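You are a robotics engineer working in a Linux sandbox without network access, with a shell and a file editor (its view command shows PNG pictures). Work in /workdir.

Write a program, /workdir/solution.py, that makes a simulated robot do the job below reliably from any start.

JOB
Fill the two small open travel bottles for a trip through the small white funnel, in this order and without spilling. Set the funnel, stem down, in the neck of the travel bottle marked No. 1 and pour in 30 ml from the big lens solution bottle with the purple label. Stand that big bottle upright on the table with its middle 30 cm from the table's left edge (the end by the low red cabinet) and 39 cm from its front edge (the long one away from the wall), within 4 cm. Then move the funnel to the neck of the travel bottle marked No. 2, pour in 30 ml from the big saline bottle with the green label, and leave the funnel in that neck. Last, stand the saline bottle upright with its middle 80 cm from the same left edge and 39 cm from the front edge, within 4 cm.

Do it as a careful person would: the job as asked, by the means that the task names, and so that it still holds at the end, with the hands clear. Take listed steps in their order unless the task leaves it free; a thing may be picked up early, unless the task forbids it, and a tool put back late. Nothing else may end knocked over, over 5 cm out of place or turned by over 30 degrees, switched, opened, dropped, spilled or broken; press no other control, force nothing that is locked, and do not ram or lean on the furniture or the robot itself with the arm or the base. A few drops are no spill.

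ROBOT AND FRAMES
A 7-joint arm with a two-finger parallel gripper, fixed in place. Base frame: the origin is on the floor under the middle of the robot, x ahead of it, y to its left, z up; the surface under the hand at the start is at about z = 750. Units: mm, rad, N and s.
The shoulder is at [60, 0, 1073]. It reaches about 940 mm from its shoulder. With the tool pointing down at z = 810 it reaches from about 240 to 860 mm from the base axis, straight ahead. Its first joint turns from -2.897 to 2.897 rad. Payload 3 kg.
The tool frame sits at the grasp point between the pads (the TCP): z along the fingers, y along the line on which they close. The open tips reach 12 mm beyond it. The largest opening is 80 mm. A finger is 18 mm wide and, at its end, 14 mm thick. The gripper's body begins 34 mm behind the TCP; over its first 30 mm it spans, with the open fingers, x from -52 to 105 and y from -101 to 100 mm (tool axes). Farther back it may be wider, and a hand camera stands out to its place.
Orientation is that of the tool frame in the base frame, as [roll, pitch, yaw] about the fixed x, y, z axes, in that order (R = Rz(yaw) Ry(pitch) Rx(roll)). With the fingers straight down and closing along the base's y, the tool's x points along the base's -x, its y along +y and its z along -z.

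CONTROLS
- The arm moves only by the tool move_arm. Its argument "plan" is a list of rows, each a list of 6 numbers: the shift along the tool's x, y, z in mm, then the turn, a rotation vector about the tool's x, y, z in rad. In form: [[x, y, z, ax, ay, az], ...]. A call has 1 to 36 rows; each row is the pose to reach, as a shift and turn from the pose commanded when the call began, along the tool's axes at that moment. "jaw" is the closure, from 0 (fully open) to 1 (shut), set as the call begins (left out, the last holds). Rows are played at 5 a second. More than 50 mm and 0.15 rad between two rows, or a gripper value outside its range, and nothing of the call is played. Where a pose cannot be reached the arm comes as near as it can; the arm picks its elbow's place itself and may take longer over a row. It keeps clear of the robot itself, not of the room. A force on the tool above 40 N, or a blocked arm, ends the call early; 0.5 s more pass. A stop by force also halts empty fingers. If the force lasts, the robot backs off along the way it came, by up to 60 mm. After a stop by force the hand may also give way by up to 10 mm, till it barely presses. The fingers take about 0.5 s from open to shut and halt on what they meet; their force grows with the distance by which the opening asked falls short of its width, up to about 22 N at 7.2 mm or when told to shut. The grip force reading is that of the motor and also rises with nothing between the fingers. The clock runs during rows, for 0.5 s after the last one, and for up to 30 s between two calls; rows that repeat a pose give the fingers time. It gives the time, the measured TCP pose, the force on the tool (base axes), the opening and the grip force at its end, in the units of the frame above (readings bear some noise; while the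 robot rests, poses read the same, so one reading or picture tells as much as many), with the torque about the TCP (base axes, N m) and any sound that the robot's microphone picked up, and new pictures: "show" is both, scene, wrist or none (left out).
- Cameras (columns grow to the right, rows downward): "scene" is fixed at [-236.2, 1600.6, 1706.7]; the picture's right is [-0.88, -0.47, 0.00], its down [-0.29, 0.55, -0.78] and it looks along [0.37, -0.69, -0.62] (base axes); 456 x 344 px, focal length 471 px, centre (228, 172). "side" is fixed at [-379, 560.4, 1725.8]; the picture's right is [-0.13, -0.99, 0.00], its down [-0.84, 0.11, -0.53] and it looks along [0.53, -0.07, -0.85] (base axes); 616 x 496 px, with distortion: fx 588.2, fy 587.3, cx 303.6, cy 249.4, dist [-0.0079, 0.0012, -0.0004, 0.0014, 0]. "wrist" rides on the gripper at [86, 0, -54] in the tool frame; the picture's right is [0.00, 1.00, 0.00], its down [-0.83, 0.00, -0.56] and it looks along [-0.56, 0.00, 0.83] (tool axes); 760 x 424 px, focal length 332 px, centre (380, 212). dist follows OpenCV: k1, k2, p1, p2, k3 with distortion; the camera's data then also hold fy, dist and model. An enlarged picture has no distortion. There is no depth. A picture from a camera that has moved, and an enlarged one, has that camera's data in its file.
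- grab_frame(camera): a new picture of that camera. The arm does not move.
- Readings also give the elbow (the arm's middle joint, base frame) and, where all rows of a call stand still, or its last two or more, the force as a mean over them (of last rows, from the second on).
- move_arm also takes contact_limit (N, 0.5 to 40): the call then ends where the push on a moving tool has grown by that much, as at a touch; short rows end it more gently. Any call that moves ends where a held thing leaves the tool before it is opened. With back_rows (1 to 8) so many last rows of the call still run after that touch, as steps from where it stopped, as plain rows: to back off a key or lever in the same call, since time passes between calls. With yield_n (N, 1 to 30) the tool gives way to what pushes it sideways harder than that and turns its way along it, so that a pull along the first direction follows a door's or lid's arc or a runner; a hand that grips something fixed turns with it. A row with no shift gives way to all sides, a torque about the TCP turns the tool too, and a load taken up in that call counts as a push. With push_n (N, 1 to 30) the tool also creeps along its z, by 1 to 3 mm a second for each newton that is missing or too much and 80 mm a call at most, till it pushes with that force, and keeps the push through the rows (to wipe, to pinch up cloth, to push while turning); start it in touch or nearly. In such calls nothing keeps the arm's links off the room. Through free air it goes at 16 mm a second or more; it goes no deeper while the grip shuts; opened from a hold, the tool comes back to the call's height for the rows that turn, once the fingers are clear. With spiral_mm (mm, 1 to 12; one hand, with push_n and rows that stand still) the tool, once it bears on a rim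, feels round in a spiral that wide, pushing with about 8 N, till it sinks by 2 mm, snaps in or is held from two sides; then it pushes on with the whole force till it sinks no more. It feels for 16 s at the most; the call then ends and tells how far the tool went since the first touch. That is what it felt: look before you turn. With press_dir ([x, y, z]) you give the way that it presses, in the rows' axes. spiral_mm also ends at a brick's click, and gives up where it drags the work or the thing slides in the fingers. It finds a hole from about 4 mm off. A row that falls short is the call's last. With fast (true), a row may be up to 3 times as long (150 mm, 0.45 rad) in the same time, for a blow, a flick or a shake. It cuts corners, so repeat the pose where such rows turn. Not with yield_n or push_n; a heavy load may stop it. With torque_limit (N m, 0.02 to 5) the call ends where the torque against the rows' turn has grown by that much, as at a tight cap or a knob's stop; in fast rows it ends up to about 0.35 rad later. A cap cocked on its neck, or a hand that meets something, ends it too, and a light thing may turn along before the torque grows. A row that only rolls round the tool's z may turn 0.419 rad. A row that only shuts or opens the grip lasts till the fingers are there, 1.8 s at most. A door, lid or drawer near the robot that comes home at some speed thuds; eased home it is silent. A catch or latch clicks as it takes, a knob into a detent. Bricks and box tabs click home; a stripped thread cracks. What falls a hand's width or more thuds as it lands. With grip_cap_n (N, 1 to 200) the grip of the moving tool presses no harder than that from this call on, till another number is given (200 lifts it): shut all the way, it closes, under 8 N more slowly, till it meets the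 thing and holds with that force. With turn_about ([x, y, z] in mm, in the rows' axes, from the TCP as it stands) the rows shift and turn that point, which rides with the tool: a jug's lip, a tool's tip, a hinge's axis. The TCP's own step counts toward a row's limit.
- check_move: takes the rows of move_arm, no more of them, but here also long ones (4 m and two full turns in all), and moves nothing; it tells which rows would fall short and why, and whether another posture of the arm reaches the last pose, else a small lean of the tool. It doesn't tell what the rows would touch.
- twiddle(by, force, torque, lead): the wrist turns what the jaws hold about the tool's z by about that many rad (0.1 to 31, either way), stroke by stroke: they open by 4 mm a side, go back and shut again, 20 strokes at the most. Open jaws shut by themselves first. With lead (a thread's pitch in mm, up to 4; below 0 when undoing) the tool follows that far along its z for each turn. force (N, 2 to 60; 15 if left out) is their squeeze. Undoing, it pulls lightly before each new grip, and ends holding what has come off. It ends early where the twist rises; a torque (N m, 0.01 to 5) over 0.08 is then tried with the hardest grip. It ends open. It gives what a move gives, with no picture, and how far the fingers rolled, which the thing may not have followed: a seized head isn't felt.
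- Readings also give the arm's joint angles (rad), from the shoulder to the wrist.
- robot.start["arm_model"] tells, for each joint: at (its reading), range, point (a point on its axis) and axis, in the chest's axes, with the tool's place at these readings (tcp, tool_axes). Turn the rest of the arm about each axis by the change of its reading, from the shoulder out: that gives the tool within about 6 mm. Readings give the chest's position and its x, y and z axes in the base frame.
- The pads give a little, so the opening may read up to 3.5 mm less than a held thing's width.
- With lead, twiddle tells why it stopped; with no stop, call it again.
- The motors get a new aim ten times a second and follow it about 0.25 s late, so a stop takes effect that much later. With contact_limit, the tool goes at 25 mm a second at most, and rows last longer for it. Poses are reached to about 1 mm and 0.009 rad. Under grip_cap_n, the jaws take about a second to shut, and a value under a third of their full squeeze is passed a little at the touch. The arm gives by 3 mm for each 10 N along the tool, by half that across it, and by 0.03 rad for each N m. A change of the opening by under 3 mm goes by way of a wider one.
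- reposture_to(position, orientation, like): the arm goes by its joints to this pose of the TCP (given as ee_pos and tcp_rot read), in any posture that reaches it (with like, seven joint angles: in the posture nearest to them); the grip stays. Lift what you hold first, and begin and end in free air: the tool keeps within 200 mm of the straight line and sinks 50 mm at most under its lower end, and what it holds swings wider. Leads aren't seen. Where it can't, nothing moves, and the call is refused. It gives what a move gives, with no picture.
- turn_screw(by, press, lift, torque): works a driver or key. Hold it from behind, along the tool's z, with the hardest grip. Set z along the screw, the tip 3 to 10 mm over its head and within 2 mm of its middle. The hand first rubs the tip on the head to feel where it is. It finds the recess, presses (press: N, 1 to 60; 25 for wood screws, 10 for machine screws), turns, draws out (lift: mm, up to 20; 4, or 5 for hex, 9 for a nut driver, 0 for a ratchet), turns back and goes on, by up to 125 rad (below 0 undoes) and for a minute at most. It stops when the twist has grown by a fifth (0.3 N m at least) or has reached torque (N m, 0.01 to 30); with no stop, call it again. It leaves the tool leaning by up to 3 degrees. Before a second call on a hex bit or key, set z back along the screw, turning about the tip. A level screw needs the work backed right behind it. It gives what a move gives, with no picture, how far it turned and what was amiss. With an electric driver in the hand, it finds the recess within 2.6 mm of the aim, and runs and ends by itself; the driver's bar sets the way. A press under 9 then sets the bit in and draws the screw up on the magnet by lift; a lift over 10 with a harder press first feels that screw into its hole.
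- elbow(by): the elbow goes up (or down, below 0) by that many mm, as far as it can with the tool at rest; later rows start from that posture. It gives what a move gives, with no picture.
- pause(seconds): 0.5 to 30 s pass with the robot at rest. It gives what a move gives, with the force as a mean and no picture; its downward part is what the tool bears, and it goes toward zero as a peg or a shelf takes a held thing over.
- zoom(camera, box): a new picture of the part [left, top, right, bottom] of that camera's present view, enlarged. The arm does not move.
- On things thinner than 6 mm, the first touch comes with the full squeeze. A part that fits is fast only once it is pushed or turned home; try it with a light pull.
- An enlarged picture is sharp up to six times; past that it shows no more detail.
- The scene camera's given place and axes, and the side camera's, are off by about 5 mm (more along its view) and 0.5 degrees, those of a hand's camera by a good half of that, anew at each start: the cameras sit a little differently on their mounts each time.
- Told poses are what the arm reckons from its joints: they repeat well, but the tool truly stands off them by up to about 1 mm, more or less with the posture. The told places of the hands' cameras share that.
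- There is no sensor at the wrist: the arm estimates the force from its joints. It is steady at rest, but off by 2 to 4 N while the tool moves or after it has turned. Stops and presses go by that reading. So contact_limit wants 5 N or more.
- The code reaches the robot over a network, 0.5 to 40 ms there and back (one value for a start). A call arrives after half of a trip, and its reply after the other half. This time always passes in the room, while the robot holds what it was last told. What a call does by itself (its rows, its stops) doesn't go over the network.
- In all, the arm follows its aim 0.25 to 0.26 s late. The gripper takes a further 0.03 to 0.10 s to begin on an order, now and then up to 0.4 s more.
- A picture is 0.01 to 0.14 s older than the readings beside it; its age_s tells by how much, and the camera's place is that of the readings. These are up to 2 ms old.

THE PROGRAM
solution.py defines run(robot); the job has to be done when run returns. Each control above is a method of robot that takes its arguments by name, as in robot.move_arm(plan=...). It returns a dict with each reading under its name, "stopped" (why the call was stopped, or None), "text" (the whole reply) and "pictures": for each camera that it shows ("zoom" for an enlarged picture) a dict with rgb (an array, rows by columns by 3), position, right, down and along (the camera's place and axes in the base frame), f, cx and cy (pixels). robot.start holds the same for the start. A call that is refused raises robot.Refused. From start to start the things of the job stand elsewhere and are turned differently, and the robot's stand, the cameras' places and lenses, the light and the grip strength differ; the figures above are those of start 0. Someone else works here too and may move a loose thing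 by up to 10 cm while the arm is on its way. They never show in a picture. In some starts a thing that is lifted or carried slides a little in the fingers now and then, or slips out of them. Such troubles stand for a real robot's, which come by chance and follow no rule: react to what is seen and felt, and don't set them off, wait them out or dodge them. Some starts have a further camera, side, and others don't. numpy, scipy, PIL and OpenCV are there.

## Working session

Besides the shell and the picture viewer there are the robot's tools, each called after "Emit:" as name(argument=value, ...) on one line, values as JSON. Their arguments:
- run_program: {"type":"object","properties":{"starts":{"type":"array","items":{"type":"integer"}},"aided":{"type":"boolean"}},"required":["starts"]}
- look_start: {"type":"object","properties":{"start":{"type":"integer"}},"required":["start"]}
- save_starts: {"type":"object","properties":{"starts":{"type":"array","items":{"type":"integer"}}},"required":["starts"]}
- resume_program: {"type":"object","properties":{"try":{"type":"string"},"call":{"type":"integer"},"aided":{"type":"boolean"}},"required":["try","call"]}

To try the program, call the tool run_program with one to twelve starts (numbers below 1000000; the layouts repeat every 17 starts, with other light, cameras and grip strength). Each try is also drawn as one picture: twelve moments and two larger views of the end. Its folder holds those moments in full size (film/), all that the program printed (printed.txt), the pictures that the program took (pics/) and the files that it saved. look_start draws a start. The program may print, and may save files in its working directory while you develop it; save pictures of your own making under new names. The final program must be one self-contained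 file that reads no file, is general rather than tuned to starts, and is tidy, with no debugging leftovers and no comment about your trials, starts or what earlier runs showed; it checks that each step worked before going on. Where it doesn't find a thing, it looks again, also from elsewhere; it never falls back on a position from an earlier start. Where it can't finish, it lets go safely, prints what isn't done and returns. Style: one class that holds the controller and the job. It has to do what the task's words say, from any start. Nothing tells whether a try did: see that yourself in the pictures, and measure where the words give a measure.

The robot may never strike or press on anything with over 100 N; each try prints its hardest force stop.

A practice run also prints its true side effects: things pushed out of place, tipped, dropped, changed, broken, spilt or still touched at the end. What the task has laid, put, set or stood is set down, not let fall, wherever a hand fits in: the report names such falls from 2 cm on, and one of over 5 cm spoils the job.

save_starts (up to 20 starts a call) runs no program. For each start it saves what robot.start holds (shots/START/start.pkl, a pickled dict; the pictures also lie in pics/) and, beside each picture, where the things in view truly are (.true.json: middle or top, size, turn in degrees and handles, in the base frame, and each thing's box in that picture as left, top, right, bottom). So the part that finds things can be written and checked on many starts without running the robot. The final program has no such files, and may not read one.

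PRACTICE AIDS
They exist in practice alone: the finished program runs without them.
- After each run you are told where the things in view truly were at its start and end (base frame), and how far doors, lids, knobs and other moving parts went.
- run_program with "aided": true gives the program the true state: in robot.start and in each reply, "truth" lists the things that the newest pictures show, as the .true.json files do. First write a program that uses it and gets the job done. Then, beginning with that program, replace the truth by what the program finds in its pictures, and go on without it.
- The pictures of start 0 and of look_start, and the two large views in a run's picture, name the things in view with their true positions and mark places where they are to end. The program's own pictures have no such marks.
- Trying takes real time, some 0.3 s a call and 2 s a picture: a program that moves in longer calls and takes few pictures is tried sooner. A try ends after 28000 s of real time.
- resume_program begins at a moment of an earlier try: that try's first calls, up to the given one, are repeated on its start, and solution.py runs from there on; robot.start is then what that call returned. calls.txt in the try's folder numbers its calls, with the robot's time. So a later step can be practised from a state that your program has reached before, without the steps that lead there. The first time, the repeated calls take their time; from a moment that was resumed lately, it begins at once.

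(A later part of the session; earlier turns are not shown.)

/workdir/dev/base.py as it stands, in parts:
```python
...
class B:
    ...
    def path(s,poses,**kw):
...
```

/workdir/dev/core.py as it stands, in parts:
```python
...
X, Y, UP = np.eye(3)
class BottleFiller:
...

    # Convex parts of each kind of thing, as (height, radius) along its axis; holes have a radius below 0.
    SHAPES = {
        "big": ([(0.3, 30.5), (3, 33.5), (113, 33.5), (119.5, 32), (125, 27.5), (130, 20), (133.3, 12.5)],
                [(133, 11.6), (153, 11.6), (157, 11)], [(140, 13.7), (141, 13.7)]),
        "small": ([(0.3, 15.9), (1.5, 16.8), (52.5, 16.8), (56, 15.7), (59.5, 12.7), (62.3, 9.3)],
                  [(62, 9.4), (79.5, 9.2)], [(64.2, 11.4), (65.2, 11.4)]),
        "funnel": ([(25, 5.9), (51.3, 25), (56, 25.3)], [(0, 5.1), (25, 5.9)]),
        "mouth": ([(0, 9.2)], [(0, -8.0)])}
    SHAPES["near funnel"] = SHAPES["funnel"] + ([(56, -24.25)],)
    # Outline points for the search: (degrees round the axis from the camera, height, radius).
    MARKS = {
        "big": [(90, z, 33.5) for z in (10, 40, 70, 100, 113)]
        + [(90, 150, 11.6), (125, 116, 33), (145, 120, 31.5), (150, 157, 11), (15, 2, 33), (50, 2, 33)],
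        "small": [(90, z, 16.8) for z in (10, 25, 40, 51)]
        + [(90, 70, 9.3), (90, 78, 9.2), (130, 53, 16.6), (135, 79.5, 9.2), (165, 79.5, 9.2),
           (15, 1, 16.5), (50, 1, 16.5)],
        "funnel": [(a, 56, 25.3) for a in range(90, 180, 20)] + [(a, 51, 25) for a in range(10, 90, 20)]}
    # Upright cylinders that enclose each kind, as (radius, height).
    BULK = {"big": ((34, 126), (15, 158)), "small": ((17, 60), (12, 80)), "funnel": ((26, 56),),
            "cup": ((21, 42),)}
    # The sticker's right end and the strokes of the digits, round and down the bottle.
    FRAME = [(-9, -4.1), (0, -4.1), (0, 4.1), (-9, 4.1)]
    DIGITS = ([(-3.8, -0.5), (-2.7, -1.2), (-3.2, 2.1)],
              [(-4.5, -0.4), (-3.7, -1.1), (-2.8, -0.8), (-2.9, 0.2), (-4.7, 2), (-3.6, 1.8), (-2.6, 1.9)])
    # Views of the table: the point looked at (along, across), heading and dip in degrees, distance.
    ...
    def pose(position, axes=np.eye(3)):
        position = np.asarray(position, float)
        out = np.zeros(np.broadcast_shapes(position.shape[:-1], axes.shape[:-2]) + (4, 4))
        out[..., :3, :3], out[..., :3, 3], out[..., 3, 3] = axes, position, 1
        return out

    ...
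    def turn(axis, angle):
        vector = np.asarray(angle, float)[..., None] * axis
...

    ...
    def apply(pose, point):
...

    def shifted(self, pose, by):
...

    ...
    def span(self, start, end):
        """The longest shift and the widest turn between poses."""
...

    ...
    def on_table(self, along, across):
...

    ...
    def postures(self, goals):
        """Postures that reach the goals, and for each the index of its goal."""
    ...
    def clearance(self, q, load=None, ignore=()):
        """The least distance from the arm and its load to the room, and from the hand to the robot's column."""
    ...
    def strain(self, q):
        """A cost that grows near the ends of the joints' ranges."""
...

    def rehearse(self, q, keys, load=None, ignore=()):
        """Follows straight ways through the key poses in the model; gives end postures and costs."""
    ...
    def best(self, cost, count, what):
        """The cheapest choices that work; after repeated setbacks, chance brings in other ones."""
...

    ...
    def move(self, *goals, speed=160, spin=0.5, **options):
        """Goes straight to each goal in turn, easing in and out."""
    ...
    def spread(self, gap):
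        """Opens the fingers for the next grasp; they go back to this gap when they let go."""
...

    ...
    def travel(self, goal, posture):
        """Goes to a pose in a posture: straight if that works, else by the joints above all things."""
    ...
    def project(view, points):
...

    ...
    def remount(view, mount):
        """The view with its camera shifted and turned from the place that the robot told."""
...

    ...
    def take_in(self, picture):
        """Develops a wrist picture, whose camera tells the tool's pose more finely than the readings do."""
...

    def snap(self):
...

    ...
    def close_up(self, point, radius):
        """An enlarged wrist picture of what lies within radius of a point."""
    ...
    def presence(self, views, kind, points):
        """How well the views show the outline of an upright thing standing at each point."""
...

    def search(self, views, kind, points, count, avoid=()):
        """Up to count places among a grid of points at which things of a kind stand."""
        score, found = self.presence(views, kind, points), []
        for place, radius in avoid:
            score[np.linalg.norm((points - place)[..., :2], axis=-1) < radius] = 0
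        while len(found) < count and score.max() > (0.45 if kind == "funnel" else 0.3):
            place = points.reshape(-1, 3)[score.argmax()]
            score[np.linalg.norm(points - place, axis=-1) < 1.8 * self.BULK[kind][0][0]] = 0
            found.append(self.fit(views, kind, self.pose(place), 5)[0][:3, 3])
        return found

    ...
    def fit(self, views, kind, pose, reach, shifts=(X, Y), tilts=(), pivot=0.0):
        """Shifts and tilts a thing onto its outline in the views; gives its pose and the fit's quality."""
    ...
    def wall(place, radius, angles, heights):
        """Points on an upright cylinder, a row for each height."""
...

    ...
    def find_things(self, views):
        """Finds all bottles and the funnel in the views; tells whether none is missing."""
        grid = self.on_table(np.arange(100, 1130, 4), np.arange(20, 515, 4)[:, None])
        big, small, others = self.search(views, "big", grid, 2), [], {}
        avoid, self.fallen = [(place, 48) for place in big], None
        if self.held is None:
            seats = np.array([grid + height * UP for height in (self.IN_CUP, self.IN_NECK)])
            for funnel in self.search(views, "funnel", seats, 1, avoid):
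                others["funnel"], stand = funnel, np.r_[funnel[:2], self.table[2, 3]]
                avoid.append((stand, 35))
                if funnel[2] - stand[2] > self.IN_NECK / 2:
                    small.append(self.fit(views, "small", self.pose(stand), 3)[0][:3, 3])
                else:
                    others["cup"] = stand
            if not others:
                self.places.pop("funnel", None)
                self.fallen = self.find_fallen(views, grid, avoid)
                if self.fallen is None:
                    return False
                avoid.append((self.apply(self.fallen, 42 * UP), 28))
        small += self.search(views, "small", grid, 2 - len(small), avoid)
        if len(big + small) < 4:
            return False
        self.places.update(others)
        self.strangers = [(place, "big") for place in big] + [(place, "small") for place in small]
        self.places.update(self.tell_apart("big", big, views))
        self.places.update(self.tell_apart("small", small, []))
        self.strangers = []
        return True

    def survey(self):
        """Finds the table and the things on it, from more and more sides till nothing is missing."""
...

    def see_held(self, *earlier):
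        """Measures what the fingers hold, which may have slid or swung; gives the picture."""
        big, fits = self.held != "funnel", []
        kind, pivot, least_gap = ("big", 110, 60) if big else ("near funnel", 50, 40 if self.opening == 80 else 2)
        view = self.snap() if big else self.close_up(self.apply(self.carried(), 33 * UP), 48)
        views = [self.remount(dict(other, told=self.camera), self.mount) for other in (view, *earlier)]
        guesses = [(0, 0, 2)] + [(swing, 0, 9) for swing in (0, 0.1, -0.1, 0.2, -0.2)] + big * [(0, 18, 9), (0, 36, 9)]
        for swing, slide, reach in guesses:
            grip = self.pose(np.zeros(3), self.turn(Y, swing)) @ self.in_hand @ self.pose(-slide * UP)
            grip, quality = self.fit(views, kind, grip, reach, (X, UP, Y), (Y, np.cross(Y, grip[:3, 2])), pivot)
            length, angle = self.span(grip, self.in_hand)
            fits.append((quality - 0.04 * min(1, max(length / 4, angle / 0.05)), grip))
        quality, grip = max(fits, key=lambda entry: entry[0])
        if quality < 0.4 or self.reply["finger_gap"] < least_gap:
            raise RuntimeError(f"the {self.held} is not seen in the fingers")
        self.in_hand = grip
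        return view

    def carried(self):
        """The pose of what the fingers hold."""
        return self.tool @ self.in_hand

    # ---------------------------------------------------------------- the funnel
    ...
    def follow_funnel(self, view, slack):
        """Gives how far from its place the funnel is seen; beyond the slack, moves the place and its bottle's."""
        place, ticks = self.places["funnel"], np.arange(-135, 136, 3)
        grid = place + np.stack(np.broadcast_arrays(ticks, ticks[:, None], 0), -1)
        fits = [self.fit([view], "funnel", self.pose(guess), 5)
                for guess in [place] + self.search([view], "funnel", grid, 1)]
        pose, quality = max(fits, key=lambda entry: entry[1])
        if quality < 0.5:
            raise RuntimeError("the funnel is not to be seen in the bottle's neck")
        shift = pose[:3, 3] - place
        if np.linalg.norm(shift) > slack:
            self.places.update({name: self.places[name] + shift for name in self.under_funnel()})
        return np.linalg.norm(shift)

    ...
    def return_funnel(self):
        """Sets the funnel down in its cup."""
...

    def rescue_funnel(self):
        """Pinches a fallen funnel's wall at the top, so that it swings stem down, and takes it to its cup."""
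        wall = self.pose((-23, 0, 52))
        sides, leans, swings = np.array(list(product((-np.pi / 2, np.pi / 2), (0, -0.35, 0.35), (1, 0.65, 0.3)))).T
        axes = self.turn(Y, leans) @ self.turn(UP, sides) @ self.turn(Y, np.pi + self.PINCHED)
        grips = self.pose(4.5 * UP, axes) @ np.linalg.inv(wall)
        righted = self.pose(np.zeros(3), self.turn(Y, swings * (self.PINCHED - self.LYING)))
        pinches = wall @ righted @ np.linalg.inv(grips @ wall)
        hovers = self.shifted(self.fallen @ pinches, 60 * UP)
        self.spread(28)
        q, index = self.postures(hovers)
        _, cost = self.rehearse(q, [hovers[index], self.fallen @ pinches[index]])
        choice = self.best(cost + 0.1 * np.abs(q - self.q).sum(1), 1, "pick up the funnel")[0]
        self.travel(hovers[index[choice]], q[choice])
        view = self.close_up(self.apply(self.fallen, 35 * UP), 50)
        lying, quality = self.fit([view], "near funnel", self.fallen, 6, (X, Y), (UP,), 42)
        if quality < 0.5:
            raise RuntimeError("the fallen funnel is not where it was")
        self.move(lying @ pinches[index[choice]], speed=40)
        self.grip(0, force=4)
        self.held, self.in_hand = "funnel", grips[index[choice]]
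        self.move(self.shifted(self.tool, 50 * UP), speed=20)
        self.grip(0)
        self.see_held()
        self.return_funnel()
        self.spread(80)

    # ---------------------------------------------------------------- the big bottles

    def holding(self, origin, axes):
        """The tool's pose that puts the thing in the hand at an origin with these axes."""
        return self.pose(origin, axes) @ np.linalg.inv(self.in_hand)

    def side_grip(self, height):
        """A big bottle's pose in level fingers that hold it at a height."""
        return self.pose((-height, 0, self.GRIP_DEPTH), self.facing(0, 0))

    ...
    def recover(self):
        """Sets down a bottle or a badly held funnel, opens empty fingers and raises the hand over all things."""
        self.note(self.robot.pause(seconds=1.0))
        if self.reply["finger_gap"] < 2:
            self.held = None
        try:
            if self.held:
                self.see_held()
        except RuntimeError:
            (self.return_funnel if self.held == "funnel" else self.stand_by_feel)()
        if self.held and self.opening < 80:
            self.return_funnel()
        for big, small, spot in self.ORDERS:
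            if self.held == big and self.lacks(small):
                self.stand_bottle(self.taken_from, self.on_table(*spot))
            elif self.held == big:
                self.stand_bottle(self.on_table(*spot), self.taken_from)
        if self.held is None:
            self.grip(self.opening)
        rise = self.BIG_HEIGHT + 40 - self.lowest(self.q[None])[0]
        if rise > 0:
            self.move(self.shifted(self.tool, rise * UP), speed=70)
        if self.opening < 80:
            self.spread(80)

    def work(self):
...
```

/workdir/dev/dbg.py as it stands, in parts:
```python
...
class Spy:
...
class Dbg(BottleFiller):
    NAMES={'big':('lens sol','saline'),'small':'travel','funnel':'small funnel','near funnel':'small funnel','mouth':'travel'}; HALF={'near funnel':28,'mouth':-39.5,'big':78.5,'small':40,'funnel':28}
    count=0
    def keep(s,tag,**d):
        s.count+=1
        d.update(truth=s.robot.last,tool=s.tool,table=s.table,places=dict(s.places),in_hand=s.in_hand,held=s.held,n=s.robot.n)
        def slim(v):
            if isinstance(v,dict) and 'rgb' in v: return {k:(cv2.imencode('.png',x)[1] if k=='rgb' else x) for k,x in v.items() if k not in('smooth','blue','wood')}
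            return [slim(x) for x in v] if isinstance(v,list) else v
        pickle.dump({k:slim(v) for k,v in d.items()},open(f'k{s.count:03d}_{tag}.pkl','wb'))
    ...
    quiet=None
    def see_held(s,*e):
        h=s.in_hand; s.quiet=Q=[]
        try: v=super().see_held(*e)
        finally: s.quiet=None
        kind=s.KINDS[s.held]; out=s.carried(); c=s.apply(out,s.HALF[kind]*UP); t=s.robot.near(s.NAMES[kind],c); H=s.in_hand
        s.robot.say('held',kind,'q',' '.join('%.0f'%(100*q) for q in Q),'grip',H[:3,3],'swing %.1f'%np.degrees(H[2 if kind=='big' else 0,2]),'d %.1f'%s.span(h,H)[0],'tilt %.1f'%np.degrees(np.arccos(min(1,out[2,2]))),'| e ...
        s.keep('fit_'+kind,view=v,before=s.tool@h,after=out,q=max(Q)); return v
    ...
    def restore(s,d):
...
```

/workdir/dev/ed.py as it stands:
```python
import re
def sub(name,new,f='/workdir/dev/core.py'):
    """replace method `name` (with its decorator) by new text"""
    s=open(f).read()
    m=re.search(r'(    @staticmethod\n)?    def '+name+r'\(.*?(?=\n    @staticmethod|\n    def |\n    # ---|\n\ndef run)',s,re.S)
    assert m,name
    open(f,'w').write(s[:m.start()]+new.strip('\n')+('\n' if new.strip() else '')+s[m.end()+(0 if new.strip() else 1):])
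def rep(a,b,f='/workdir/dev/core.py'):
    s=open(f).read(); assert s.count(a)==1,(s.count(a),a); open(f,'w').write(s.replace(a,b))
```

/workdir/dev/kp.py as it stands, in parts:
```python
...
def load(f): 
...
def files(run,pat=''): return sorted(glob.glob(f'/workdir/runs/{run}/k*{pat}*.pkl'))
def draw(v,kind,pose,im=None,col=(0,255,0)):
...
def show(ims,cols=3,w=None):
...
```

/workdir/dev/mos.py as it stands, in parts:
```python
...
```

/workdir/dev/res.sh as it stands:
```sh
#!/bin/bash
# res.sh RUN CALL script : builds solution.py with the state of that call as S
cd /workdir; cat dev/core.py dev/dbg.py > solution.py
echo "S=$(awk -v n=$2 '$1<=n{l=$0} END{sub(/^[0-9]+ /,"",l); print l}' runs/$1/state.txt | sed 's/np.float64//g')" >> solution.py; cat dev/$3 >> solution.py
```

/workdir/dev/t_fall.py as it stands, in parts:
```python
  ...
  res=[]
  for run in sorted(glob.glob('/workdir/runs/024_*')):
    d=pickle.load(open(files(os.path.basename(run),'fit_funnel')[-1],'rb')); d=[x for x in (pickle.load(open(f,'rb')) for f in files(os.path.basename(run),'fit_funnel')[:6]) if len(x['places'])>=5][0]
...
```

```bash
cd /workdir; ls runs/030_start57/pics | head -40 | tr '\n' ' '; ls runs/030_start57/k*.pkl | head -5; sed -n 18,40p runs/030_start57/calls.txt | tr '\n' ';'; dev/py <<'E'
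from kp import *
import glob
fs=sorted(glob.glob('/workdir/runs/030_start57/pics/*zoom*.png'))[:3]; print(fs)
ims=[cv2.imread(f)[...,::-1].copy() for f in fs]
fs=sorted(glob.glob('/workdir/runs/030_start57/film/*'));print(fs)
show(ims,3,420)
E
```

```text
088_wrist.json 088_wrist.png 094_wrist.json 094_wrist.png 097_wrist.json 097_wrist.png 100_wrist.json 100_wrist.png 102_wrist.json 102_wrist.png 104_wrist.json 104_wrist.png 107_wrist.json 107_wrist.png 111_zoom.json 111_zoom.png 117_zoom.json 117_zoom.png 119_zoom.json 119_zoom.png 137_wrist.json 137_wrist.png 139_wrist.json 139_wrist.png 142_wrist.json 142_wrist.png 144_wrist.json 144_wrist.png 146_wrist.json 146_wrist.png 148_wrist.json 148_wrist.png 157_wrist.json 157_wrist.png 161_wrist.json 161_wrist.png 165_wrist.json 165_wrist.png 167_wrist.json 167_wrist.png runs/030_start57/k001_over.pkl
runs/030_start57/k002_fit_funnel.pkl
runs/030_start57/k003_over.pkl
runs/030_start57/k004_over.pkl
runs/030_start57/k005_over.pkl
18 35.7 s zoom;19 35.8 s zoom;20 39.8 s move_arm;21 39.8 s zoom;22 39.9 s zoom;23 41.1 s move_arm;24 46.9 s reposture_to;25 48.0 s move_arm;26 48.1 s zoom;27 48.2 s zoom;28 49.4 s move_arm;29 56.3 s reposture_to;30 57.4 s move_arm;31 57.4 s zoom;32 57.5 s zoom;33 60.6 s move_arm;34 60.6 s zoom;35 62.2 s pause;36 63.8 s move_arm;37 66.9 s move_arm;38 68.1 s move_arm;39 73.5 s reposture_to;40 74.6 s move_arm;['/workdir/runs/030_start57/pics/111_zoom.png', '/workdir/runs/030_start57/pics/117_zoom.png', '/workdir/runs/030_start57/pics/119_zoom.png']
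['/workdir/runs/030_start57/film/00_122s.png', '/workdir/runs/030_start57/film/01_153s.png', '/workdir/runs/030_start57/film/02_174s.png', '/workdir/runs/030_start57/film/03_205s.png', '/workdir/runs/030_start57/film/04_250s.png', '/workdir/runs/030_start57/film/05_301s.png', '/workdir/runs/030_start57/film/06_342s.png', '/workdir/runs/030_start57/film/07_408s.png', '/workdir/runs/030_start57/film/08_483s.png', '/workdir/runs/030_start57/film/09_570s.png', '/workdir/runs/030_start57/film/10_638s.png', '/workdir/runs/030_start57/film/11_730s.png']
```

View /tmp/t.png

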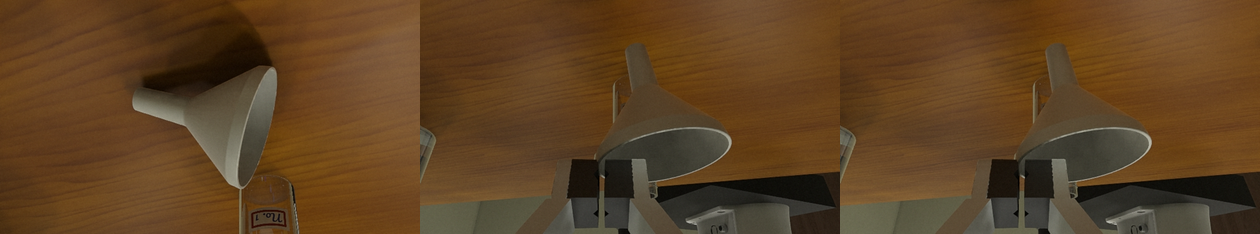

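```bash
cd /workdir; cat dev/pic.py | head -20; dev/py <<'E'
from kp import *
d=load(files('030_start57','over')[0]); V=d['views']; B.table=d['table']; print(d['places'], [t for t in d['truth'] if 'cup' in t['name']])
p=np.array([219,431,B.table[2,3]])
ims=[]
B.SHAPES['cup']=([(0.3,16),(42,20.3)],)
for v in V:
    c=B.project(v,p+21*UP)
    if not np.isfinite(c).all() or (c<45).any() or c[0]>715 or c[1]>380: continue
    x,y=c.astype(int)
    for im in (v['rgb'],draw(v,'cup',B.pose(p)),np.repeat(np.clip(np.nan_to_num(v['blue'])*400,0,255).astype(np.uint8)[...,None],3,2)):
        ims.append(cv2.resize(im[y-40:y+40,x-40:x+40],None,fx=3,fy=3,interpolation=cv2.INTER_CUBIC))
show(ims,6,200)
for r0 in (14,15,16,17,18):
    o=[]
    for r1 in (19.5,20,20.5,21):
        B.SHAPES['cup']=([(0.3,r0),(42,r1)],); P,q=B.fit(V,'cup',B.pose(p),3); o.append(q)
    print(r0,np.array(o),P[:3,3])
E
```

```text
import json, numpy as np, cv2
from PIL import Image
def load(path):
    path=path.replace('.png','')
    d=json.load(open(path+'.json'))
    for k in ('position','right','down','along','dist'):
        if k in d: d[k]=np.array(d[k],float)
    d['rgb']=np.array(Image.open(path+'.png').convert('RGB')); return d
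def proj(c,P):
    d=np.asarray(P,float)-c['position']; z=d@c['along']
    return np.stack([c['cx']+c['f']*(d@c['right'])/z,c['cy']+c.get('fy',c['f'])*(d@c['down'])/z],-1)
def sample(c,P):
    uv=(proj(c,P)-0.5).astype(np.float32)
    return cv2.remap(c['rgb'],uv[...,0],uv[...,1],cv2.INTER_CUBIC)
def upright(c,xy,r,z0,z1,k):
    d=np.r_[np.array(xy)-c['position'][:2],0]; d/=np.linalg.norm(d); t=np.cross(d,[0,0,1])
    s=np.arange(-r,r,1/k); z=np.arange(z1,z0,-1/k)
    P=np.r_[xy,750]+s[None,:,None]*t+z[:,None,None]*np.array([0,0,1.])
    return sample(c,P)
def grid(im,r,z0,z1,k,st=10):
{'cup': array([218.03, 430.17, 749.08]), 'lens solution bottle': array([175.61, 638.19, 749.08]), 'saline bottle': array([586.94, 197.16, 749.08]), 'travel bottle No. 1': array([391.54, 569.78, 749.08]), 'travel bottle No. 2': array([466.01, 362.8 , 749.08])} [{'name': 'dosing cup', 'centre': [219.0, 431.0, 771.0], 'size': [41.0, 41.0, 42.0], 'yaw': -45.0, 'tilt': 0, 'foot_top_z': [750.0, 792.0]}]
14 [0.35 0.41 0.45 0.47] [218.63 430.27 749.08]
15 [0.41 0.47 0.51 0.52] [218.64 430.41 749.08]
16 [0.43 0.48 0.51 0.52] [218.47 430.38 749.08]
17 [0.4  0.45 0.47 0.47] [218.43 430.4  749.08]
18 [0.35 0.39 0.41 0.41] [218.67 430.77 749.08]
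```

View /tmp/t.png

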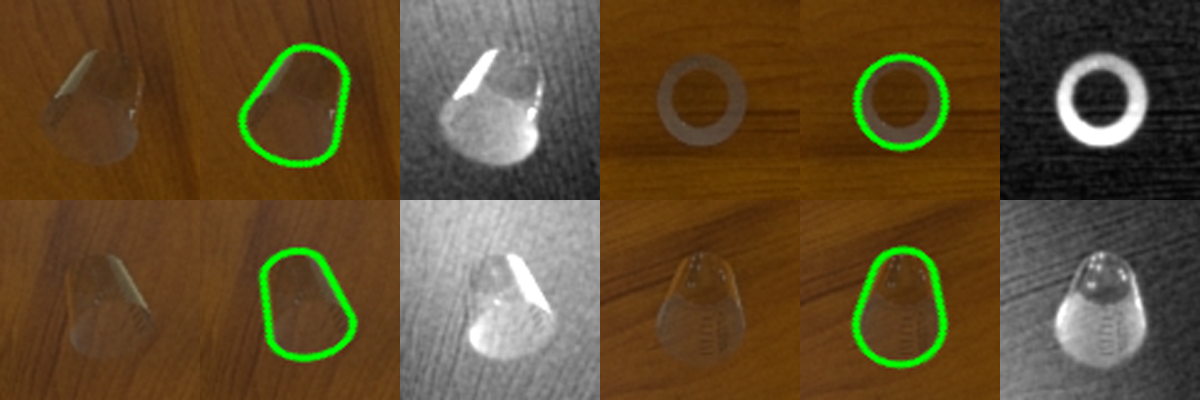

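```bash
cd /workdir; dev/py <<'E'
from ed import *
rep('''        "mouth": ([(0, 9.2)], [(0, -8.0)])}''','''        "cup": ([(0.3, 15.5), (42, 20.7)],),
        "mouth": ([(0, 9.2)], [(0, -8.0)])}''')
rep('''        "funnel": [(a, 56, 25.3) for a''','''        "cup": [(90, 12, 17), (90, 28, 19), (15, 1, 15.5), (50, 1, 15.5)] + [(a, 42, 20.7) for a in range(90, 180, 20)],
        "funnel": [(a, 56, 25.3) for a''')
rep('''        if len(big + small) < 4:
            return False
''','''        if len(big + small) < 4:
            return False
        if "cup" not in others:
            for cup in self.search(views, "cup", grid, 1, avoid + [(place, 33) for place in small]):
                others["cup"] = cup
''')
sub('see_held','''
    def see_held(self, *earlier):
        """Measures what the fingers hold, which may have slid or swung; gives the picture."""
        big, pinched, fits = self.held != "funnel", self.opening < 80, []
        kind, pivot, least_gap = ("big", 110, 60) if big else ("near funnel", 50, 1 if pinched else 40)
        view = self.snap() if big else self.close_up(self.apply(self.carried(), 33 * UP), 48)
        views = [self.remount(dict(other, told=self.camera), self.mount) for other in (view, *earlier)]
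        swings = [(0, angle, 0) for angle in (0, 0.1, -0.1, 0.2, -0.2)]
        if pinched:
            swings = product((0, 0.22, -0.22, 0.45, -0.45), (0, 0.25, -0.25), [0])
        guesses = [(0 * Y, 0, 2)] + [(swing, 0, 9) for swing in swings] + big * [(0 * Y, 18, 9), (0 * Y, 36, 9)]
        for swing, slide, reach in guesses:
            grip = self.pose(np.zeros(3), self.turn(swing, 1)) @ self.in_hand @ self.pose(-slide * UP)
            grip, quality = self.fit(views, kind, grip, reach, (X, UP, Y), (Y, np.cross(Y, grip[:3, 2])), pivot)
            length, angle = self.span(grip, self.in_hand)
            fits.append((quality - 0.04 * min(1, max(length / 4, angle / 0.05)), grip))
        quality, grip = max(fits, key=lambda entry: entry[0])
        if quality < 0.4 or self.reply["finger_gap"] < least_gap:
            raise RuntimeError(f"the {self.held} is not seen in the fingers")
        self.in_hand = grip
        return view
''')
rep("'mouth':'travel'}; HALF={","'mouth':'travel','cup':'dosing cup'}; HALF={'cup':21,",'/workdir/dev/dbg.py')
E
dev/py <<'E'
from kp import *
import pic
S=eval([l for l in open('/workdir/runs/030_start57/state.txt') if l.startswith('24 ')][-1].split(' ',1)[1].replace('np.float64',''))
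B.mount=np.array(S['mount']); B.held='funnel'; B.opening=28; B.reply=dict(finger_gap=2.2,grasp_force=17); ims=[]
fit=B.fit
def f(*a):
    r=fit(*a); print('%.2f'%r[1],end=' '); return r
B.fit=f
for n in (117,119):
    v=B.take_in(pic.load(f'/workdir/runs/030_start57/pics/{n}_zoom')); B.in_hand=np.array(S['in_hand']); B.close_up=lambda *a:v
    print(B.in_hand[:3,2]); B.see_held(); print(B.in_hand[:3,2],B.apply(B.in_hand,(-23,0,52)),B.tool[:3,2]); ims.append(draw(v,'near funnel',B.carried()))
show(ims,2,600)
B.fit=fit; B.held=None
for run in sorted(glob.glob('/workdir/runs/024_*'))+['/workdir/runs/030_start57']:
    d=load(files(os.path.basename(run),'over')[-1]); B.table=d['table']
    grid=B.on_table(np.arange(100,1130,4),np.arange(20,515,4)[:,None]); sc=B.presence(d['views'],'cup',grid)
    for k,p in d['places'].items():
        if k!='cup': sc[np.linalg.norm((grid-p)[...,:2],axis=-1)<(48 if B.KINDS[k]=='big' else 33)]=0
    p=grid.reshape(-1,3)[sc.argmax()]; m=sc.max(); sc[np.linalg.norm(grid-p,axis=-1)<38]=0
    print(run[-12:],'%.2f next %.2f'%(m,sc.max()),p-d['places']['cup'],B.apply(np.linalg.inv(B.table),grid.reshape(-1,3)[sc.argmax()]))
E
```

```text
[-0.3   0.47 -0.83]
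0.18 0.16 0.17 0.17 0.10 0.10 0.13 0.65 0.30 0.23 0.09 0.09 0.10 0.19 0.22 0.19 [-0.3   0.14 -0.94] [ 3.4  -0.03 14.73] [-0.3  -0.16 -0.94]
[-0.3   0.47 -0.83]
0.18 0.15 0.19 0.17 0.11 0.10 0.10 0.65 0.28 0.23 0.09 0.09 0.09 0.18 0.22 0.20 [-0.3   0.14 -0.94] [ 3.46 -0.02 14.73] [-0.3  -0.16 -0.94]
/024_start37 0.61 next 0.44 [559.4  -39.03   0.  ] [552. 144.   0.]
/024_start43 0.42 next 0.29 [ 0.31 -1.63  0.  ] [856. 428.   0.]
/024_start44 0.47 next 0.29 [-0.38 -0.32  0.  ] [968. 512.   0.]
/024_start45 0.45 next 0.29 [ 0.12 -0.59  0.  ] [248. 408.   0.]
/024_start46 0.38 next 0.32 [-0.66 -0.1   0.  ] [864. 452.   0.]
/024_start47 0.35 next 0.32 [-0.89 -1.62  0.  ] [860. 484.   0.]
/024_start48 0.40 next 0.36 [-0.29 -0.63  0.  ] [972. 504.   0.]
/024_start49 0.41 next 0.32 [-1.18 -2.15  0.  ] [860. 456.   0.]
/024_start50 0.37 next 0.32 [0.36 0.18 0.  ] [852. 432.   0.]
/024_start51 0.45 next 0.26 [-0.55  0.32  0.  ] [236. 424.   0.]
/030_start57 0.46 next 0.28 [-28.84  39.01   0.  ] [564. 148.   0.]
```

```bash
cd /workdir; cat > dev/x_pinch.py <<'E'

def run(robot):
    spy=Spy(robot); s=spy.owner=Dbg(spy); s.restore(S); s.held=None; s.grip(80)
    s.move(s.shifted(s.tool,100*UP)); s.survey(); wall=s.pose((-23,0,52)); F=s.fallen; s.spread(28)
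    home=s.on_table(700,440); s.quiet=[]
    for lean,swing,depth,force in TRIALS:
        sides=np.array([-np.pi/2,np.pi/2])
        grips=s.pose(depth*UP,s.turn(Y,lean)@s.turn(UP,sides)@s.turn(Y,np.pi+s.PINCHED))@np.linalg.inv(wall)
        P=wall@s.pose(np.zeros(3),s.turn(Y,swing*(s.PINCHED-s.LYING)))@np.linalg.inv(grips@wall)
        H=s.shifted(F@P,60*UP); q,i=s.postures(H); k=(s.strain(q)+.1*np.abs(q-s.q).sum(1)+100*(s.clearance(q)<10)).argmin(); s.travel(H[i[k]],q[k])
        F,qq=s.fit([s.close_up(s.apply(F,35*UP),50)],'near funnel',F,6,(X,Y),(UP,),42)
        G=F@P[i[k]]; s.move(G,speed=60); s.grip(0,force=force); g=s.reply['finger_gap']; f=s.reply['force']
        try:
            s.move(s.shifted(G,50*UP),speed=20); s.grip(0)
        except RuntimeError as e: print('ERR',e)
        s.held,s.in_hand='funnel',grips[i[k]]
        try: s.see_held(); ok=True
        except RuntimeError: ok=False
        t=[t for t in spy.last if 'funnel' in t['name']][0]
        print(lean,swing,depth,force,'gap',g,s.reply['finger_gap'],'F',f,ok,'pivot',s.apply(s.in_hand,(-23,0,52)),'axis',s.in_hand[:3,2].round(2)*100,'z',t['centre'][2],t['tilt'],flush=True)
        if ok:
            G=s.pose(np.r_[home[:2],G[2,3]],G[:3,:3]); s.move(s.pose(np.r_[s.tool[:2,3],900],G[:3,:3]),s.pose(np.r_[home[:2],900],G[:3,:3]))
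            s.move(s.shifted(s.tool,(s.table[2,3]+2-s.carried()[2,3])*UP),speed=80)
        else: s.move(s.shifted(G,20*UP))
        s.held=None; s.grip(28); s.move(s.shifted(s.tool,100*UP)); V=[]
        c=np.r_[s.tool[:2,3],s.table[2,3]]
        for h in (0,60,120): 
            s.move(s.shifted(s.tool,25*s.turn(UP,np.radians(2*h))[:,0])); V.append(s.snap())
        c=np.r_[[t for t in spy.last if 'funnel' in t['name']][0]['centre'][:2],s.table[2,3]]
        s.quiet=[]; fits=[s.fit(V,'funnel',s.pose(c+15*UP-28*A[:,2],A),5,(X,Y),(UP,),28) for A in s.turn(UP,np.arange(16)*np.pi/8)@s.turn(Y,s.LYING)]
        F,qq=max(fits,key=lambda e:e[1]); F[2,3]=s.table[2,3]+4.8
        if qq<.5: print('lost',qq,[t for t in spy.last if 'funnel' in t['name']]); break
TRIALS=[(0,1,4.5,4),(0,1,4.5,200),(0,1,4.5,8),(0,1,1,4),(0,1,1,200),(.35,1,4.5,4),(.35,1,4.5,200),(.35,1,1,8),(-.35,1,4.5,8),(0,.65,4.5,4),(0,.65,4.5,200),(0,.3,4.5,4),(0,.3,1,200),(0,1,4.5,4)]
E
dev/res.sh 025_start57 69 x_pinch.py
```

```text
(no output)
```

Emit:
resume_program(try="025_start57", call=69, aided=true)

```text
start 57: the program crashed; ended at 346 s after 137 calls; force stops 0; side effects: none; picture: runs/031_start57/film.png
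truly, at the start (base frame, mm): small funnel middle [219.0, 431.0, 782.0], turned -45.0 degrees; travel bottle middle [354.0, 480.0, 790.0], turned 123.0 degrees; lens solution bottle middle [177.0, 639.0, 828.0], turned -126.0 degrees; table top [378.0, 704.0, 750.0], turned -45.0 degrees; travel bottle middle [467.0, 363.0, 790.0], turned 30.0 degrees; saline bottle middle [588.0, 197.0, 828.0], turned 64.0 degrees
truly, at the end (base frame, mm): small funnel middle [576.0, 514.0, 765.0], turned -138.0 degrees; travel bottle middle [354.0, 480.0, 790.0], turned 123.0 degrees; lens solution bottle middle [177.0, 639.0, 828.0], turned -126.0 degrees; table top [378.0, 704.0, 750.0], turned -45.0 degrees; travel bottle middle [467.0, 363.0, 790.0], turned 30.0 degrees; saline bottle middle [588.0, 197.0, 828.0], turned 64.0 degrees; travel bottle cap middle [634.0, 606.0, 761.0], turned -45.0 degrees; travel bottle cap middle [578.0, 663.0, 761.0], turned -45.0 degrees; lens solution bottle flip lid middle [478.0, 762.0, 771.0], turned to -0.0 degrees (shut 0.0, open 150.0); lens solution bottle cap middle [479.0, 762.0, 759.0], turned -45.0 degrees; lens case cap middle [790.0, 401.0, 783.0], turned -45.0 degrees; lens case middle [790.0, 401.0, 768.0], turned -45.0 degrees; saline bottle flip lid middle [422.0, 818.0, 771.0], turned to -0.0 degrees (shut 0.0, open 150.0); saline bottle cap middle [422.0, 818.0, 759.0], turned -45.0 degrees; microfibre cloth middle [732.0, 248.0, 753.0], its own corners [[611.0, 243.0, 753.0], [733.0, 130.0, 753.0], [848.0, 251.0, 753.0], [726.0, 364.0, 753.0]], 100% lying open; dosing cup middle [219.0, 431.0, 771.0], turned -45.0 degrees
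truly, parts that move: lens solution bottle flip lid turns from 0 (shut) to 150 (open) degrees: -0 at the start, -0 to -0 on the way, -0 at the end; saline bottle flip lid turns from 0 (shut) to 150 (open) degrees: -0 at the start, -0 to -0 on the way, -0 at the end
0 1 4.5 4 gap 11.2 4.3 F [6.4, 0.8, 6.6] True pivot [ 0.8 -1.4  9.1] axis [  1.  28. -96.] z 808.0 16
0 1 4.5 200 gap 9.8 4.8 F [0.5, 2.9, 6.5] True pivot [1.  1.8 5.4] axis [ -0. -47. -88.] z 808.0 27
0 1 4.5 8 gap 11.5 4.8 F [1.3, 1.6, 2.0] True pivot [-0.1  1.8  6.2] axis [ -4. -42. -90.] z 809.0 25
0 1 1 4 gap 13.6 5.0 F [2.4, 0.2, 2.8] True pivot [0.9 1.9 3.5] axis [  1. -48. -88.] z 808.0 27
0 1 1 200 gap 11.0 5.0 F [-0.3, 2.4, 6.9] True pivot [-0.4  1.8  2.3] axis [ -1. -52. -86.] z 806.0 30
0.35 1 4.5 4 gap 13.1 4.6 F [-1.1, -0.8, 1.9] True pivot [-0.5  1.8  7.7] axis [-23. -34. -91.] z 810.0 20
0.35 1 4.5 200 gap 8.3 4.6 F [2.2, 0.7, 14.6] True pivot [-0.4  1.6 10. ] axis [-27. -26. -93.] z 801.0 14
Traceback (most recent call last):
  File "solution.py", line 1485, in run
    G=s.pose(np.r_[home[:2],G[2,3]],G[:3,:3]); s.move(s.pose(np.r_[s.tool[:2,3],900],G[:3,:3]),s.pose(np.r_[home[:2],900],G[:3,:3]))
                                               ~~~~~~^^^^^^^^^^^^^^^^^^^^^^^^^^^^^^^^^^^^^^^^^^^^^^^^^^^^^^^^^^^^^^^^^^^^^^^^^^^^^^^
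  File "solution.py", line 275, in move
    self.play(self.between(self.tool, goal, shares ** 2 * (3 - 2 * shares)), **options)
    ~~~~~~~~~^^^^^^^^^^^^^^^^^^^^^^^^^^^^^^^^^^^^^^^^^^^^^^^^^^^^^^^^^^^^^^^^^^^^^^^^^^
  File "solution.py", line 267, in play
    (self.note if "contact_limit" in options else self.check)(reply)
    ~~~~~~~~~~~~~~~~~~~~~~~~~~~~~~~~~~~~~~~~~~~~~~~~~~~~~~~~~^^^^^^^
  File "solution.py", line 261, in check
    raise RuntimeError(f"the arm was stopped: {reply['stopped']}")
RuntimeError: the arm was stopped: stopped in row 1: the held thing left the tool; the commanded pose is now the measured one
```

```bash
cd /workdir; dev/py <<'E'
from ed import *
sub('rescue_funnel','''
    def rescue_funnel(self):
        """Pinches a fallen funnel's wall at the top, so that it swings stem down, and takes it to its cup."""
        wall = self.pose((-23, 0, 52))
        options = product((-1, 2, 4.5), (0, -0.3, 0.3), (-np.pi / 2, np.pi / 2), (1, 0.7, 0.4))
        shallows, leans, sides, swings = np.array(list(options)).T
        axes = self.turn(Y, leans) @ self.turn(UP, sides) @ self.turn(Y, np.pi + self.PINCHED)
        grips = self.pose(shallows[:, None] * UP, axes) @ np.linalg.inv(wall)
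        righted = self.pose(np.zeros(3), self.turn(Y, swings * (self.PINCHED - self.LYING)))
        pinches = wall @ righted @ np.linalg.inv(grips @ wall)
        hovers = self.shifted(self.fallen @ pinches, 60 * UP)
        self.spread(28)
        q, index = self.postures(hovers)
        _, cost = self.rehearse(q, [hovers[index], self.fallen @ pinches[index]])
        cost += (shallows + 10 * np.abs(leans))[index] + 0.1 * np.abs(q - self.q).sum(1)
        choice = self.best(cost, 1, "pick up the funnel")[0]
        self.travel(hovers[index[choice]], q[choice])
        view = self.close_up(self.apply(self.fallen, 35 * UP), 50)
        lying, quality = self.fit([view], "near funnel", self.fallen, 6, (X, Y), (UP,), 42)
        if quality < 0.45:
            raise RuntimeError("the fallen funnel is not where it was")
        pinch = lying @ pinches[index[choice]]
        self.move(pinch, speed=40)
        self.grip(0, force=8)
        self.held, self.in_hand = "funnel", grips[index[choice]]
        try:
            self.move(self.shifted(pinch, 50 * UP), speed=20)
            self.grip(0)
            self.see_held()
        except RuntimeError:
            self.held = None
            self.move(self.shifted(pinch, 20 * UP), speed=20)
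            raise
        self.return_funnel()
        self.spread(80)
''')
rep('''        if "cup" not in others:
            for cup in self.search(views, "cup", grid, 1, avoid + [(place, 33) for place in small]):
                others["cup"] = cup
''','''        if "cup" in self.places and "cup" not in others:
            avoid += [(place, 33) for place in small]
            others["cup"] = (self.search(views, "cup", self.around("cup"), 1, avoid) or [self.places["cup"]])[0]
''')
rep('''    def search(self, views''','''    def around(self, name):
        """A grid of the points to which a thing may have been moved."""
        ticks = np.arange(-135, 136, 3)
        return self.places[name] + np.stack(np.broadcast_arrays(ticks, ticks[:, None], 0), -1)

    def search(self, views''')
rep('''        place, ticks = self.places["funnel"], np.arange(-135, 136, 3)
        grid = place + np.stack(np.broadcast_arrays(ticks, ticks[:, None], 0), -1)
        fits = [self.fit([view], "funnel", self.pose(guess), 5)
                for guess in [place] + self.search([view], "funnel", grid, 1)]
''','''        place = self.places["funnel"]
        fits = [self.fit([view], "funnel", self.pose(guess), 5)
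                for guess in [place] + self.search([view], "funnel", self.around("funnel"), 1)]
''')
rep('''        if self.reply["finger_gap"] < 2:
            self.held = None
        try:
            if self.held:
                self.see_held()
        except RuntimeError:
            (self.return_funnel if self.held == "funnel" else self.stand_by_feel)()
''','''        if self.reply["finger_gap"] < 1:
            self.held = None
        try:
            if self.held:
                self.see_held()
        except RuntimeError:
            (self.return_funnel if self.held == "funnel" else self.stand_by_feel)()
''')
E
grep -h "grip 0 0\.\|grip 0 1\.\|grip 80" runs/025_start5[467]/log.txt | head -5; grep -h "STOP" runs/025_start5[467]/log.txt runs/031*/log.txt| cut -c1-200 | head
cat > dev/x_resc.py <<'E'

class Upto(Dbg):
    def take_bottle(s,*a): raise KeyboardInterrupt
def run(robot):
    spy=Spy(robot); s=spy.owner=Upto(spy).restore(S); s.ROUNDS=4
    try: s.work()
    except KeyboardInterrupt: print('funnel is in')
E
dev/res.sh 025_start57 69 x_resc.py
```

```text
[24 42s] grip 80 80.1 0.1 at [145.8 503.3 856. ] [0.0, 3.7, 1.3]
[57 106s] grip 80 80.1 0.0 at [ 389.9  449.8 1058. ] [0.4, 0.5, -1.1]
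[100 202s] grip 80 80.1 0.0 at [ 341.   513.9 1060.2] [0.9, 3.6, 1.1]
[119 242s] grip 80 80.1 0.1 at [707.4 426.8 854.9] [-0.8, 1.6, 0.7]
[151 310s] grip 80 80.1 0.0 at [ 334.8  522.6 1060.4] [0.8, 3.4, -0.4]
[55 102s] STOP reposture_to the held thing left the tool; the commanded pose is now the measured one [0.8, 0.3, -0.1] 0.0
[69 125s] STOP reposture_to the held thing left the tool; the commanded pose is now the measured one [1.0, 1.3, -1.0] 0.0
[68 122s] STOP move_arm stopped in row 12: the held thing left the tool; the commanded pose is now the measured one [3.9, 3.9, 0.1] 0.0
[137 346s] STOP move_arm stopped in row 1: the held thing left the tool; the commanded pose is now the measured one [2.0, 0.0, -0.5] 0.0
```

Emit:
resume_program(try="025_start57", call=69, aided=true)

```text
start 57: the program ran to its end; ended at 239 s after 69 calls; force stops 0; side effects: none; picture: runs/032_start57/film.png
truly, at the start (base frame, mm): small funnel middle [219.0, 431.0, 782.0], turned -45.0 degrees; travel bottle middle [354.0, 480.0, 790.0], turned 123.0 degrees; lens solution bottle middle [177.0, 639.0, 828.0], turned -126.0 degrees; table top [378.0, 704.0, 750.0], turned -45.0 degrees; travel bottle middle [467.0, 363.0, 790.0], turned 30.0 degrees; saline bottle middle [588.0, 197.0, 828.0], turned 64.0 degrees
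truly, at the end (base frame, mm): small funnel middle [354.0, 480.0, 833.0], turned -146.0 degrees; travel bottle middle [354.0, 480.0, 790.0], turned 122.0 degrees; lens solution bottle middle [177.0, 639.0, 828.0], turned -126.0 degrees; table top [378.0, 704.0, 750.0], turned -45.0 degrees; travel bottle middle [467.0, 363.0, 790.0], turned 30.0 degrees; saline bottle middle [588.0, 197.0, 828.0], turned 64.0 degrees; dosing cup middle [219.0, 431.0, 771.0], turned -45.0 degrees; travel bottle cap middle [578.0, 663.0, 761.0], turned -45.0 degrees; lens solution bottle flip lid middle [478.0, 762.0, 771.0], turned to -0.0 degrees (shut 0.0, open 150.0); travel bottle cap middle [634.0, 606.0, 761.0], turned -45.0 degrees; lens solution bottle cap middle [479.0, 762.0, 759.0], turned -45.0 degrees; saline bottle flip lid middle [422.0, 818.0, 771.0], turned to -0.0 degrees (shut 0.0, open 150.0); saline bottle cap middle [422.0, 818.0, 759.0], turned -45.0 degrees
truly, parts that move: lens solution bottle flip lid turns from 0 (shut) to 150 (open) degrees: -0 at the start, -0 to -0 on the way, -0 at the end; saline bottle flip lid turns from 0 (shut) to 150 (open) degrees: -0 at the start, -0 to -0 on the way, -0 at the end
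funnel is in
```

```bash
cd /workdir; grep -v "fit funnel 6\|purple\|fit big\|fit small 6\|^  File\|^    " runs/032_start57/log.txt | sed -n 9,32p | cut -c1-230; dev/res.sh 025_start54 56 x_resc.py
```

```text
[17 153s] fit cup 6 q 0.51 moved [0.6 0.  0. ] tilt 0.0 | err [-0.3 -0.8 -0.9] 0
[17 153s] FOUND True {'cupp': [552.0, 145.0, 0.0], 'lense': [375.0, 262.0, 0.0], 'salie': [978.0, 240.0, 0.0], 'trav1': [613.0, 275.0, 0.0], 'trav2': [775.0, 272.0, 0.0]}
[18 160s] grip 28 28.3 0.2 at [ 369.8  485.4 1052.4] [4.1, 3.8, 0.4]
[18 160s] best pick up the funnel 418 feasible 200 min 0.35
[20 162s] fit near funnel 1 q 0.71 moved [ 0.8 -0.6  0. ] tilt 69.3 | err [-0.3 -0.9 -1.3] 70
[22 168s] grip 0 14.4 8.2 at [411.1 534.4 794.9] [2.4, 2.0, 5.6]
[24 174s] grip 0 5.1 31.0 at [410.1 534.  841. ] [5.2, 3.4, -0.9]
[25 174s] held funnel q 22 44 58 20 32 28 22 17 57 19 15 15 14 18 12 17 grip [ 1.5 -8.2 57.7] swing -0.2 d 4.7 tilt 30.3 | err [ 0.7 -1.  -0.9] 30
[25 174s] best carry the funnel 48 feasible 35 min 2.36
[30 189s] grip 0 5.8 5.2 at [229.1 450.5 808.5] [-0.1, 0.0, -1.8]
[31 190s] grip 9.8 9.4 0.1 at [229.1 450.5 808.5] [0.6, 0.6, -0.9]
[32 192s] grip 28 28.5 0.1 at [229.1 450.5 808.5] [0.1, 1.2, -1.9]
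[34 196s] grip 80 80.0 0.0 at [244.5 477.1 860.4] [1.0, 1.9, -0.3]
[34 196s] best take the funnel 130 feasible 129 min 0.33
[36 199s]   truth small funnel [219. 431. 782.] yaw -136.0 tilt 0
[36 199s] fit near funnel 1 q 0.85 moved [ 0.5 -1.   0.4] tilt 0.3 | err [ 0.1 -1.7 -0.6] 0
[38 201s] fit near funnel 1 q 0.82 moved [ 0.2 -0.2 -0. ] tilt 0.2 | err [ 0.1 -1.7 -0.6] 0
[40 206s] grip 0 49.8 6.3 at [218.4 430.1 805.5] [0.5, 0.9, -0.3]
[41 208s] grip 0 47.5 30.4 at [218.4 430.1 805.5] [0.5, 0.7, -0.2]
[43 210s] held funnel q 78 78 78 78 78 78 grip [ 0.5 -0.2 51.7] swing -0.1 d 0.8 tilt 0.7 | err [-0.5 -1.1 -1.1] 1
[43 210s] best carry the funnel 48 feasible 36 min 1.84
[47 216s] fit small 1 q 0.51 moved [ 0.3 -0.4  0. ] tilt 0.0 | err [-0.2 -1.2 -0.9] 0
[50 218s] held funnel q 86 86 86 86 86 86 grip [ 0.4 -0.2 51.8] swing -0.0 d 0.1 tilt 0.3 | err [-0.4 -1.3 -1. ] 0
[53 221s] held funnel q 86 86 86 86 86 86 grip [ 0.4 -0.2 51.8] swing -0.0 d 0.0 tilt 0.3 | err [-0.1 -1.  -0.8] 0
```

Emit:
resume_program(try="025_start54", call=56, aided=true)

```text
start 54: the program ran to its end; ended at 263 s after 88 calls; force stops 0; side effects: none; picture: runs/033_start54/film.png
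truly, at the start (base frame, mm): small funnel middle [184.0, 467.0, 782.0], turned -45.0 degrees; travel bottle middle [186.0, 630.0, 790.0], turned 19.0 degrees; lens solution bottle middle [88.0, 682.0, 828.0], turned -45.0 degrees; table top [343.0, 739.0, 750.0], turned -45.0 degrees; travel bottle middle [283.0, 528.0, 790.0], turned 169.0 degrees; saline bottle middle [395.0, 332.0, 828.0], turned 54.0 degrees; microfibre cloth middle [697.0, 283.0, 753.0], its own corners [[576.0, 279.0, 753.0], [698.0, 166.0, 753.0], [813.0, 287.0, 753.0], [690.0, 400.0, 753.0]], 100% lying open
truly, at the end (base frame, mm): small funnel middle [186.0, 630.0, 833.0], turned 20.0 degrees; travel bottle middle [186.0, 630.0, 790.0], turned 20.0 degrees; lens solution bottle middle [88.0, 682.0, 828.0], turned -45.0 degrees; table top [343.0, 739.0, 750.0], turned -45.0 degrees; travel bottle middle [280.0, 530.0, 790.0], turned 161.0 degrees; saline bottle middle [395.0, 332.0, 828.0], turned 54.0 degrees; dosing cup middle [184.0, 467.0, 771.0], turned -45.0 degrees; saline bottle flip lid middle [378.0, 844.0, 771.0], turned to -0.0 degrees (shut 0.0, open 150.0); saline bottle cap middle [378.0, 844.0, 759.0], turned -45.0 degrees; lens solution bottle flip lid middle [434.0, 788.0, 771.0], turned to -0.0 degrees (shut 0.0, open 150.0); lens solution bottle cap middle [434.0, 788.0, 759.0], turned -45.0 degrees; travel bottle cap middle [533.0, 689.0, 761.0], turned -45.0 degrees; travel bottle cap middle [590.0, 632.0, 761.0], turned -45.0 degrees
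truly, parts that move: saline bottle flip lid turns from 0 (shut) to 150 (open) degrees: -0 at the start, -0 to -0 on the way, -0 at the end; lens solution bottle flip lid turns from 0 (shut) to 150 (open) degrees: -0 at the start, -0 to -0 on the way, -0 at the end
Setback: there is no free way for the arm
funnel is in
```

```bash
cd /workdir; dev/res.sh 025_start56 70 x_resc.py
```

```text
(no output)
```

Emit:
resume_program(try="025_start56", call=70, aided=true)

```text
start 56: the program ran to its end; ended at 253 s after 73 calls; force stops 0; side effects: none; picture: runs/034_start56/film.png
truly, at the start (base frame, mm): small funnel middle [410.0, 100.0, 782.0], turned -90.0 degrees; travel bottle middle [562.0, 87.0, 790.0], turned 84.0 degrees; lens solution bottle middle [563.0, 342.0, 828.0], turned 113.0 degrees; table top [715.0, 180.0, 750.0], turned -90.0 degrees; travel bottle middle [570.0, 12.0, 790.0], turned -59.0 degrees; saline bottle middle [542.0, -150.0, 828.0], turned -64.0 degrees; dosing cup middle [410.0, 100.0, 771.0], turned -90.0 degrees
truly, at the end (base frame, mm): small funnel middle [562.0, 87.0, 833.0], turned 55.0 degrees; travel bottle middle [562.0, 87.0, 790.0], turned 85.0 degrees; lens solution bottle middle [563.0, 342.0, 828.0], turned 113.0 degrees; table top [715.0, 180.0, 750.0], turned -90.0 degrees; travel bottle middle [570.0, 12.0, 790.0], turned -59.0 degrees; saline bottle middle [542.0, -150.0, 828.0], turned -64.0 degrees; dosing cup middle [410.0, 100.0, 771.0], turned -90.0 degrees; lens solution bottle flip lid middle [874.0, 150.0, 771.0], turned to -0.0 degrees (shut 0.0, open 150.0); lens solution bottle cap middle [874.0, 150.0, 759.0], turned -90.0 degrees; travel bottle cap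 middle [874.0, 10.0, 761.0], turned -90.0 degrees; saline bottle flip lid middle [874.0, 230.0, 771.0], turned to -0.0 degrees (shut 0.0, open 150.0); saline bottle cap middle [874.0, 230.0, 759.0], turned -90.0 degrees; travel bottle cap middle [874.0, -70.0, 761.0], turned -90.0 degrees
truly, parts that move: lens solution bottle flip lid turns from 0 (shut) to 150 (open) degrees: -0 at the start, -0 to -0 on the way, -0 at the end; saline bottle flip lid turns from 0 (shut) to 150 (open) degrees: -0 at the start, -0 to -0 on the way, -0 at the end
funnel is in
```

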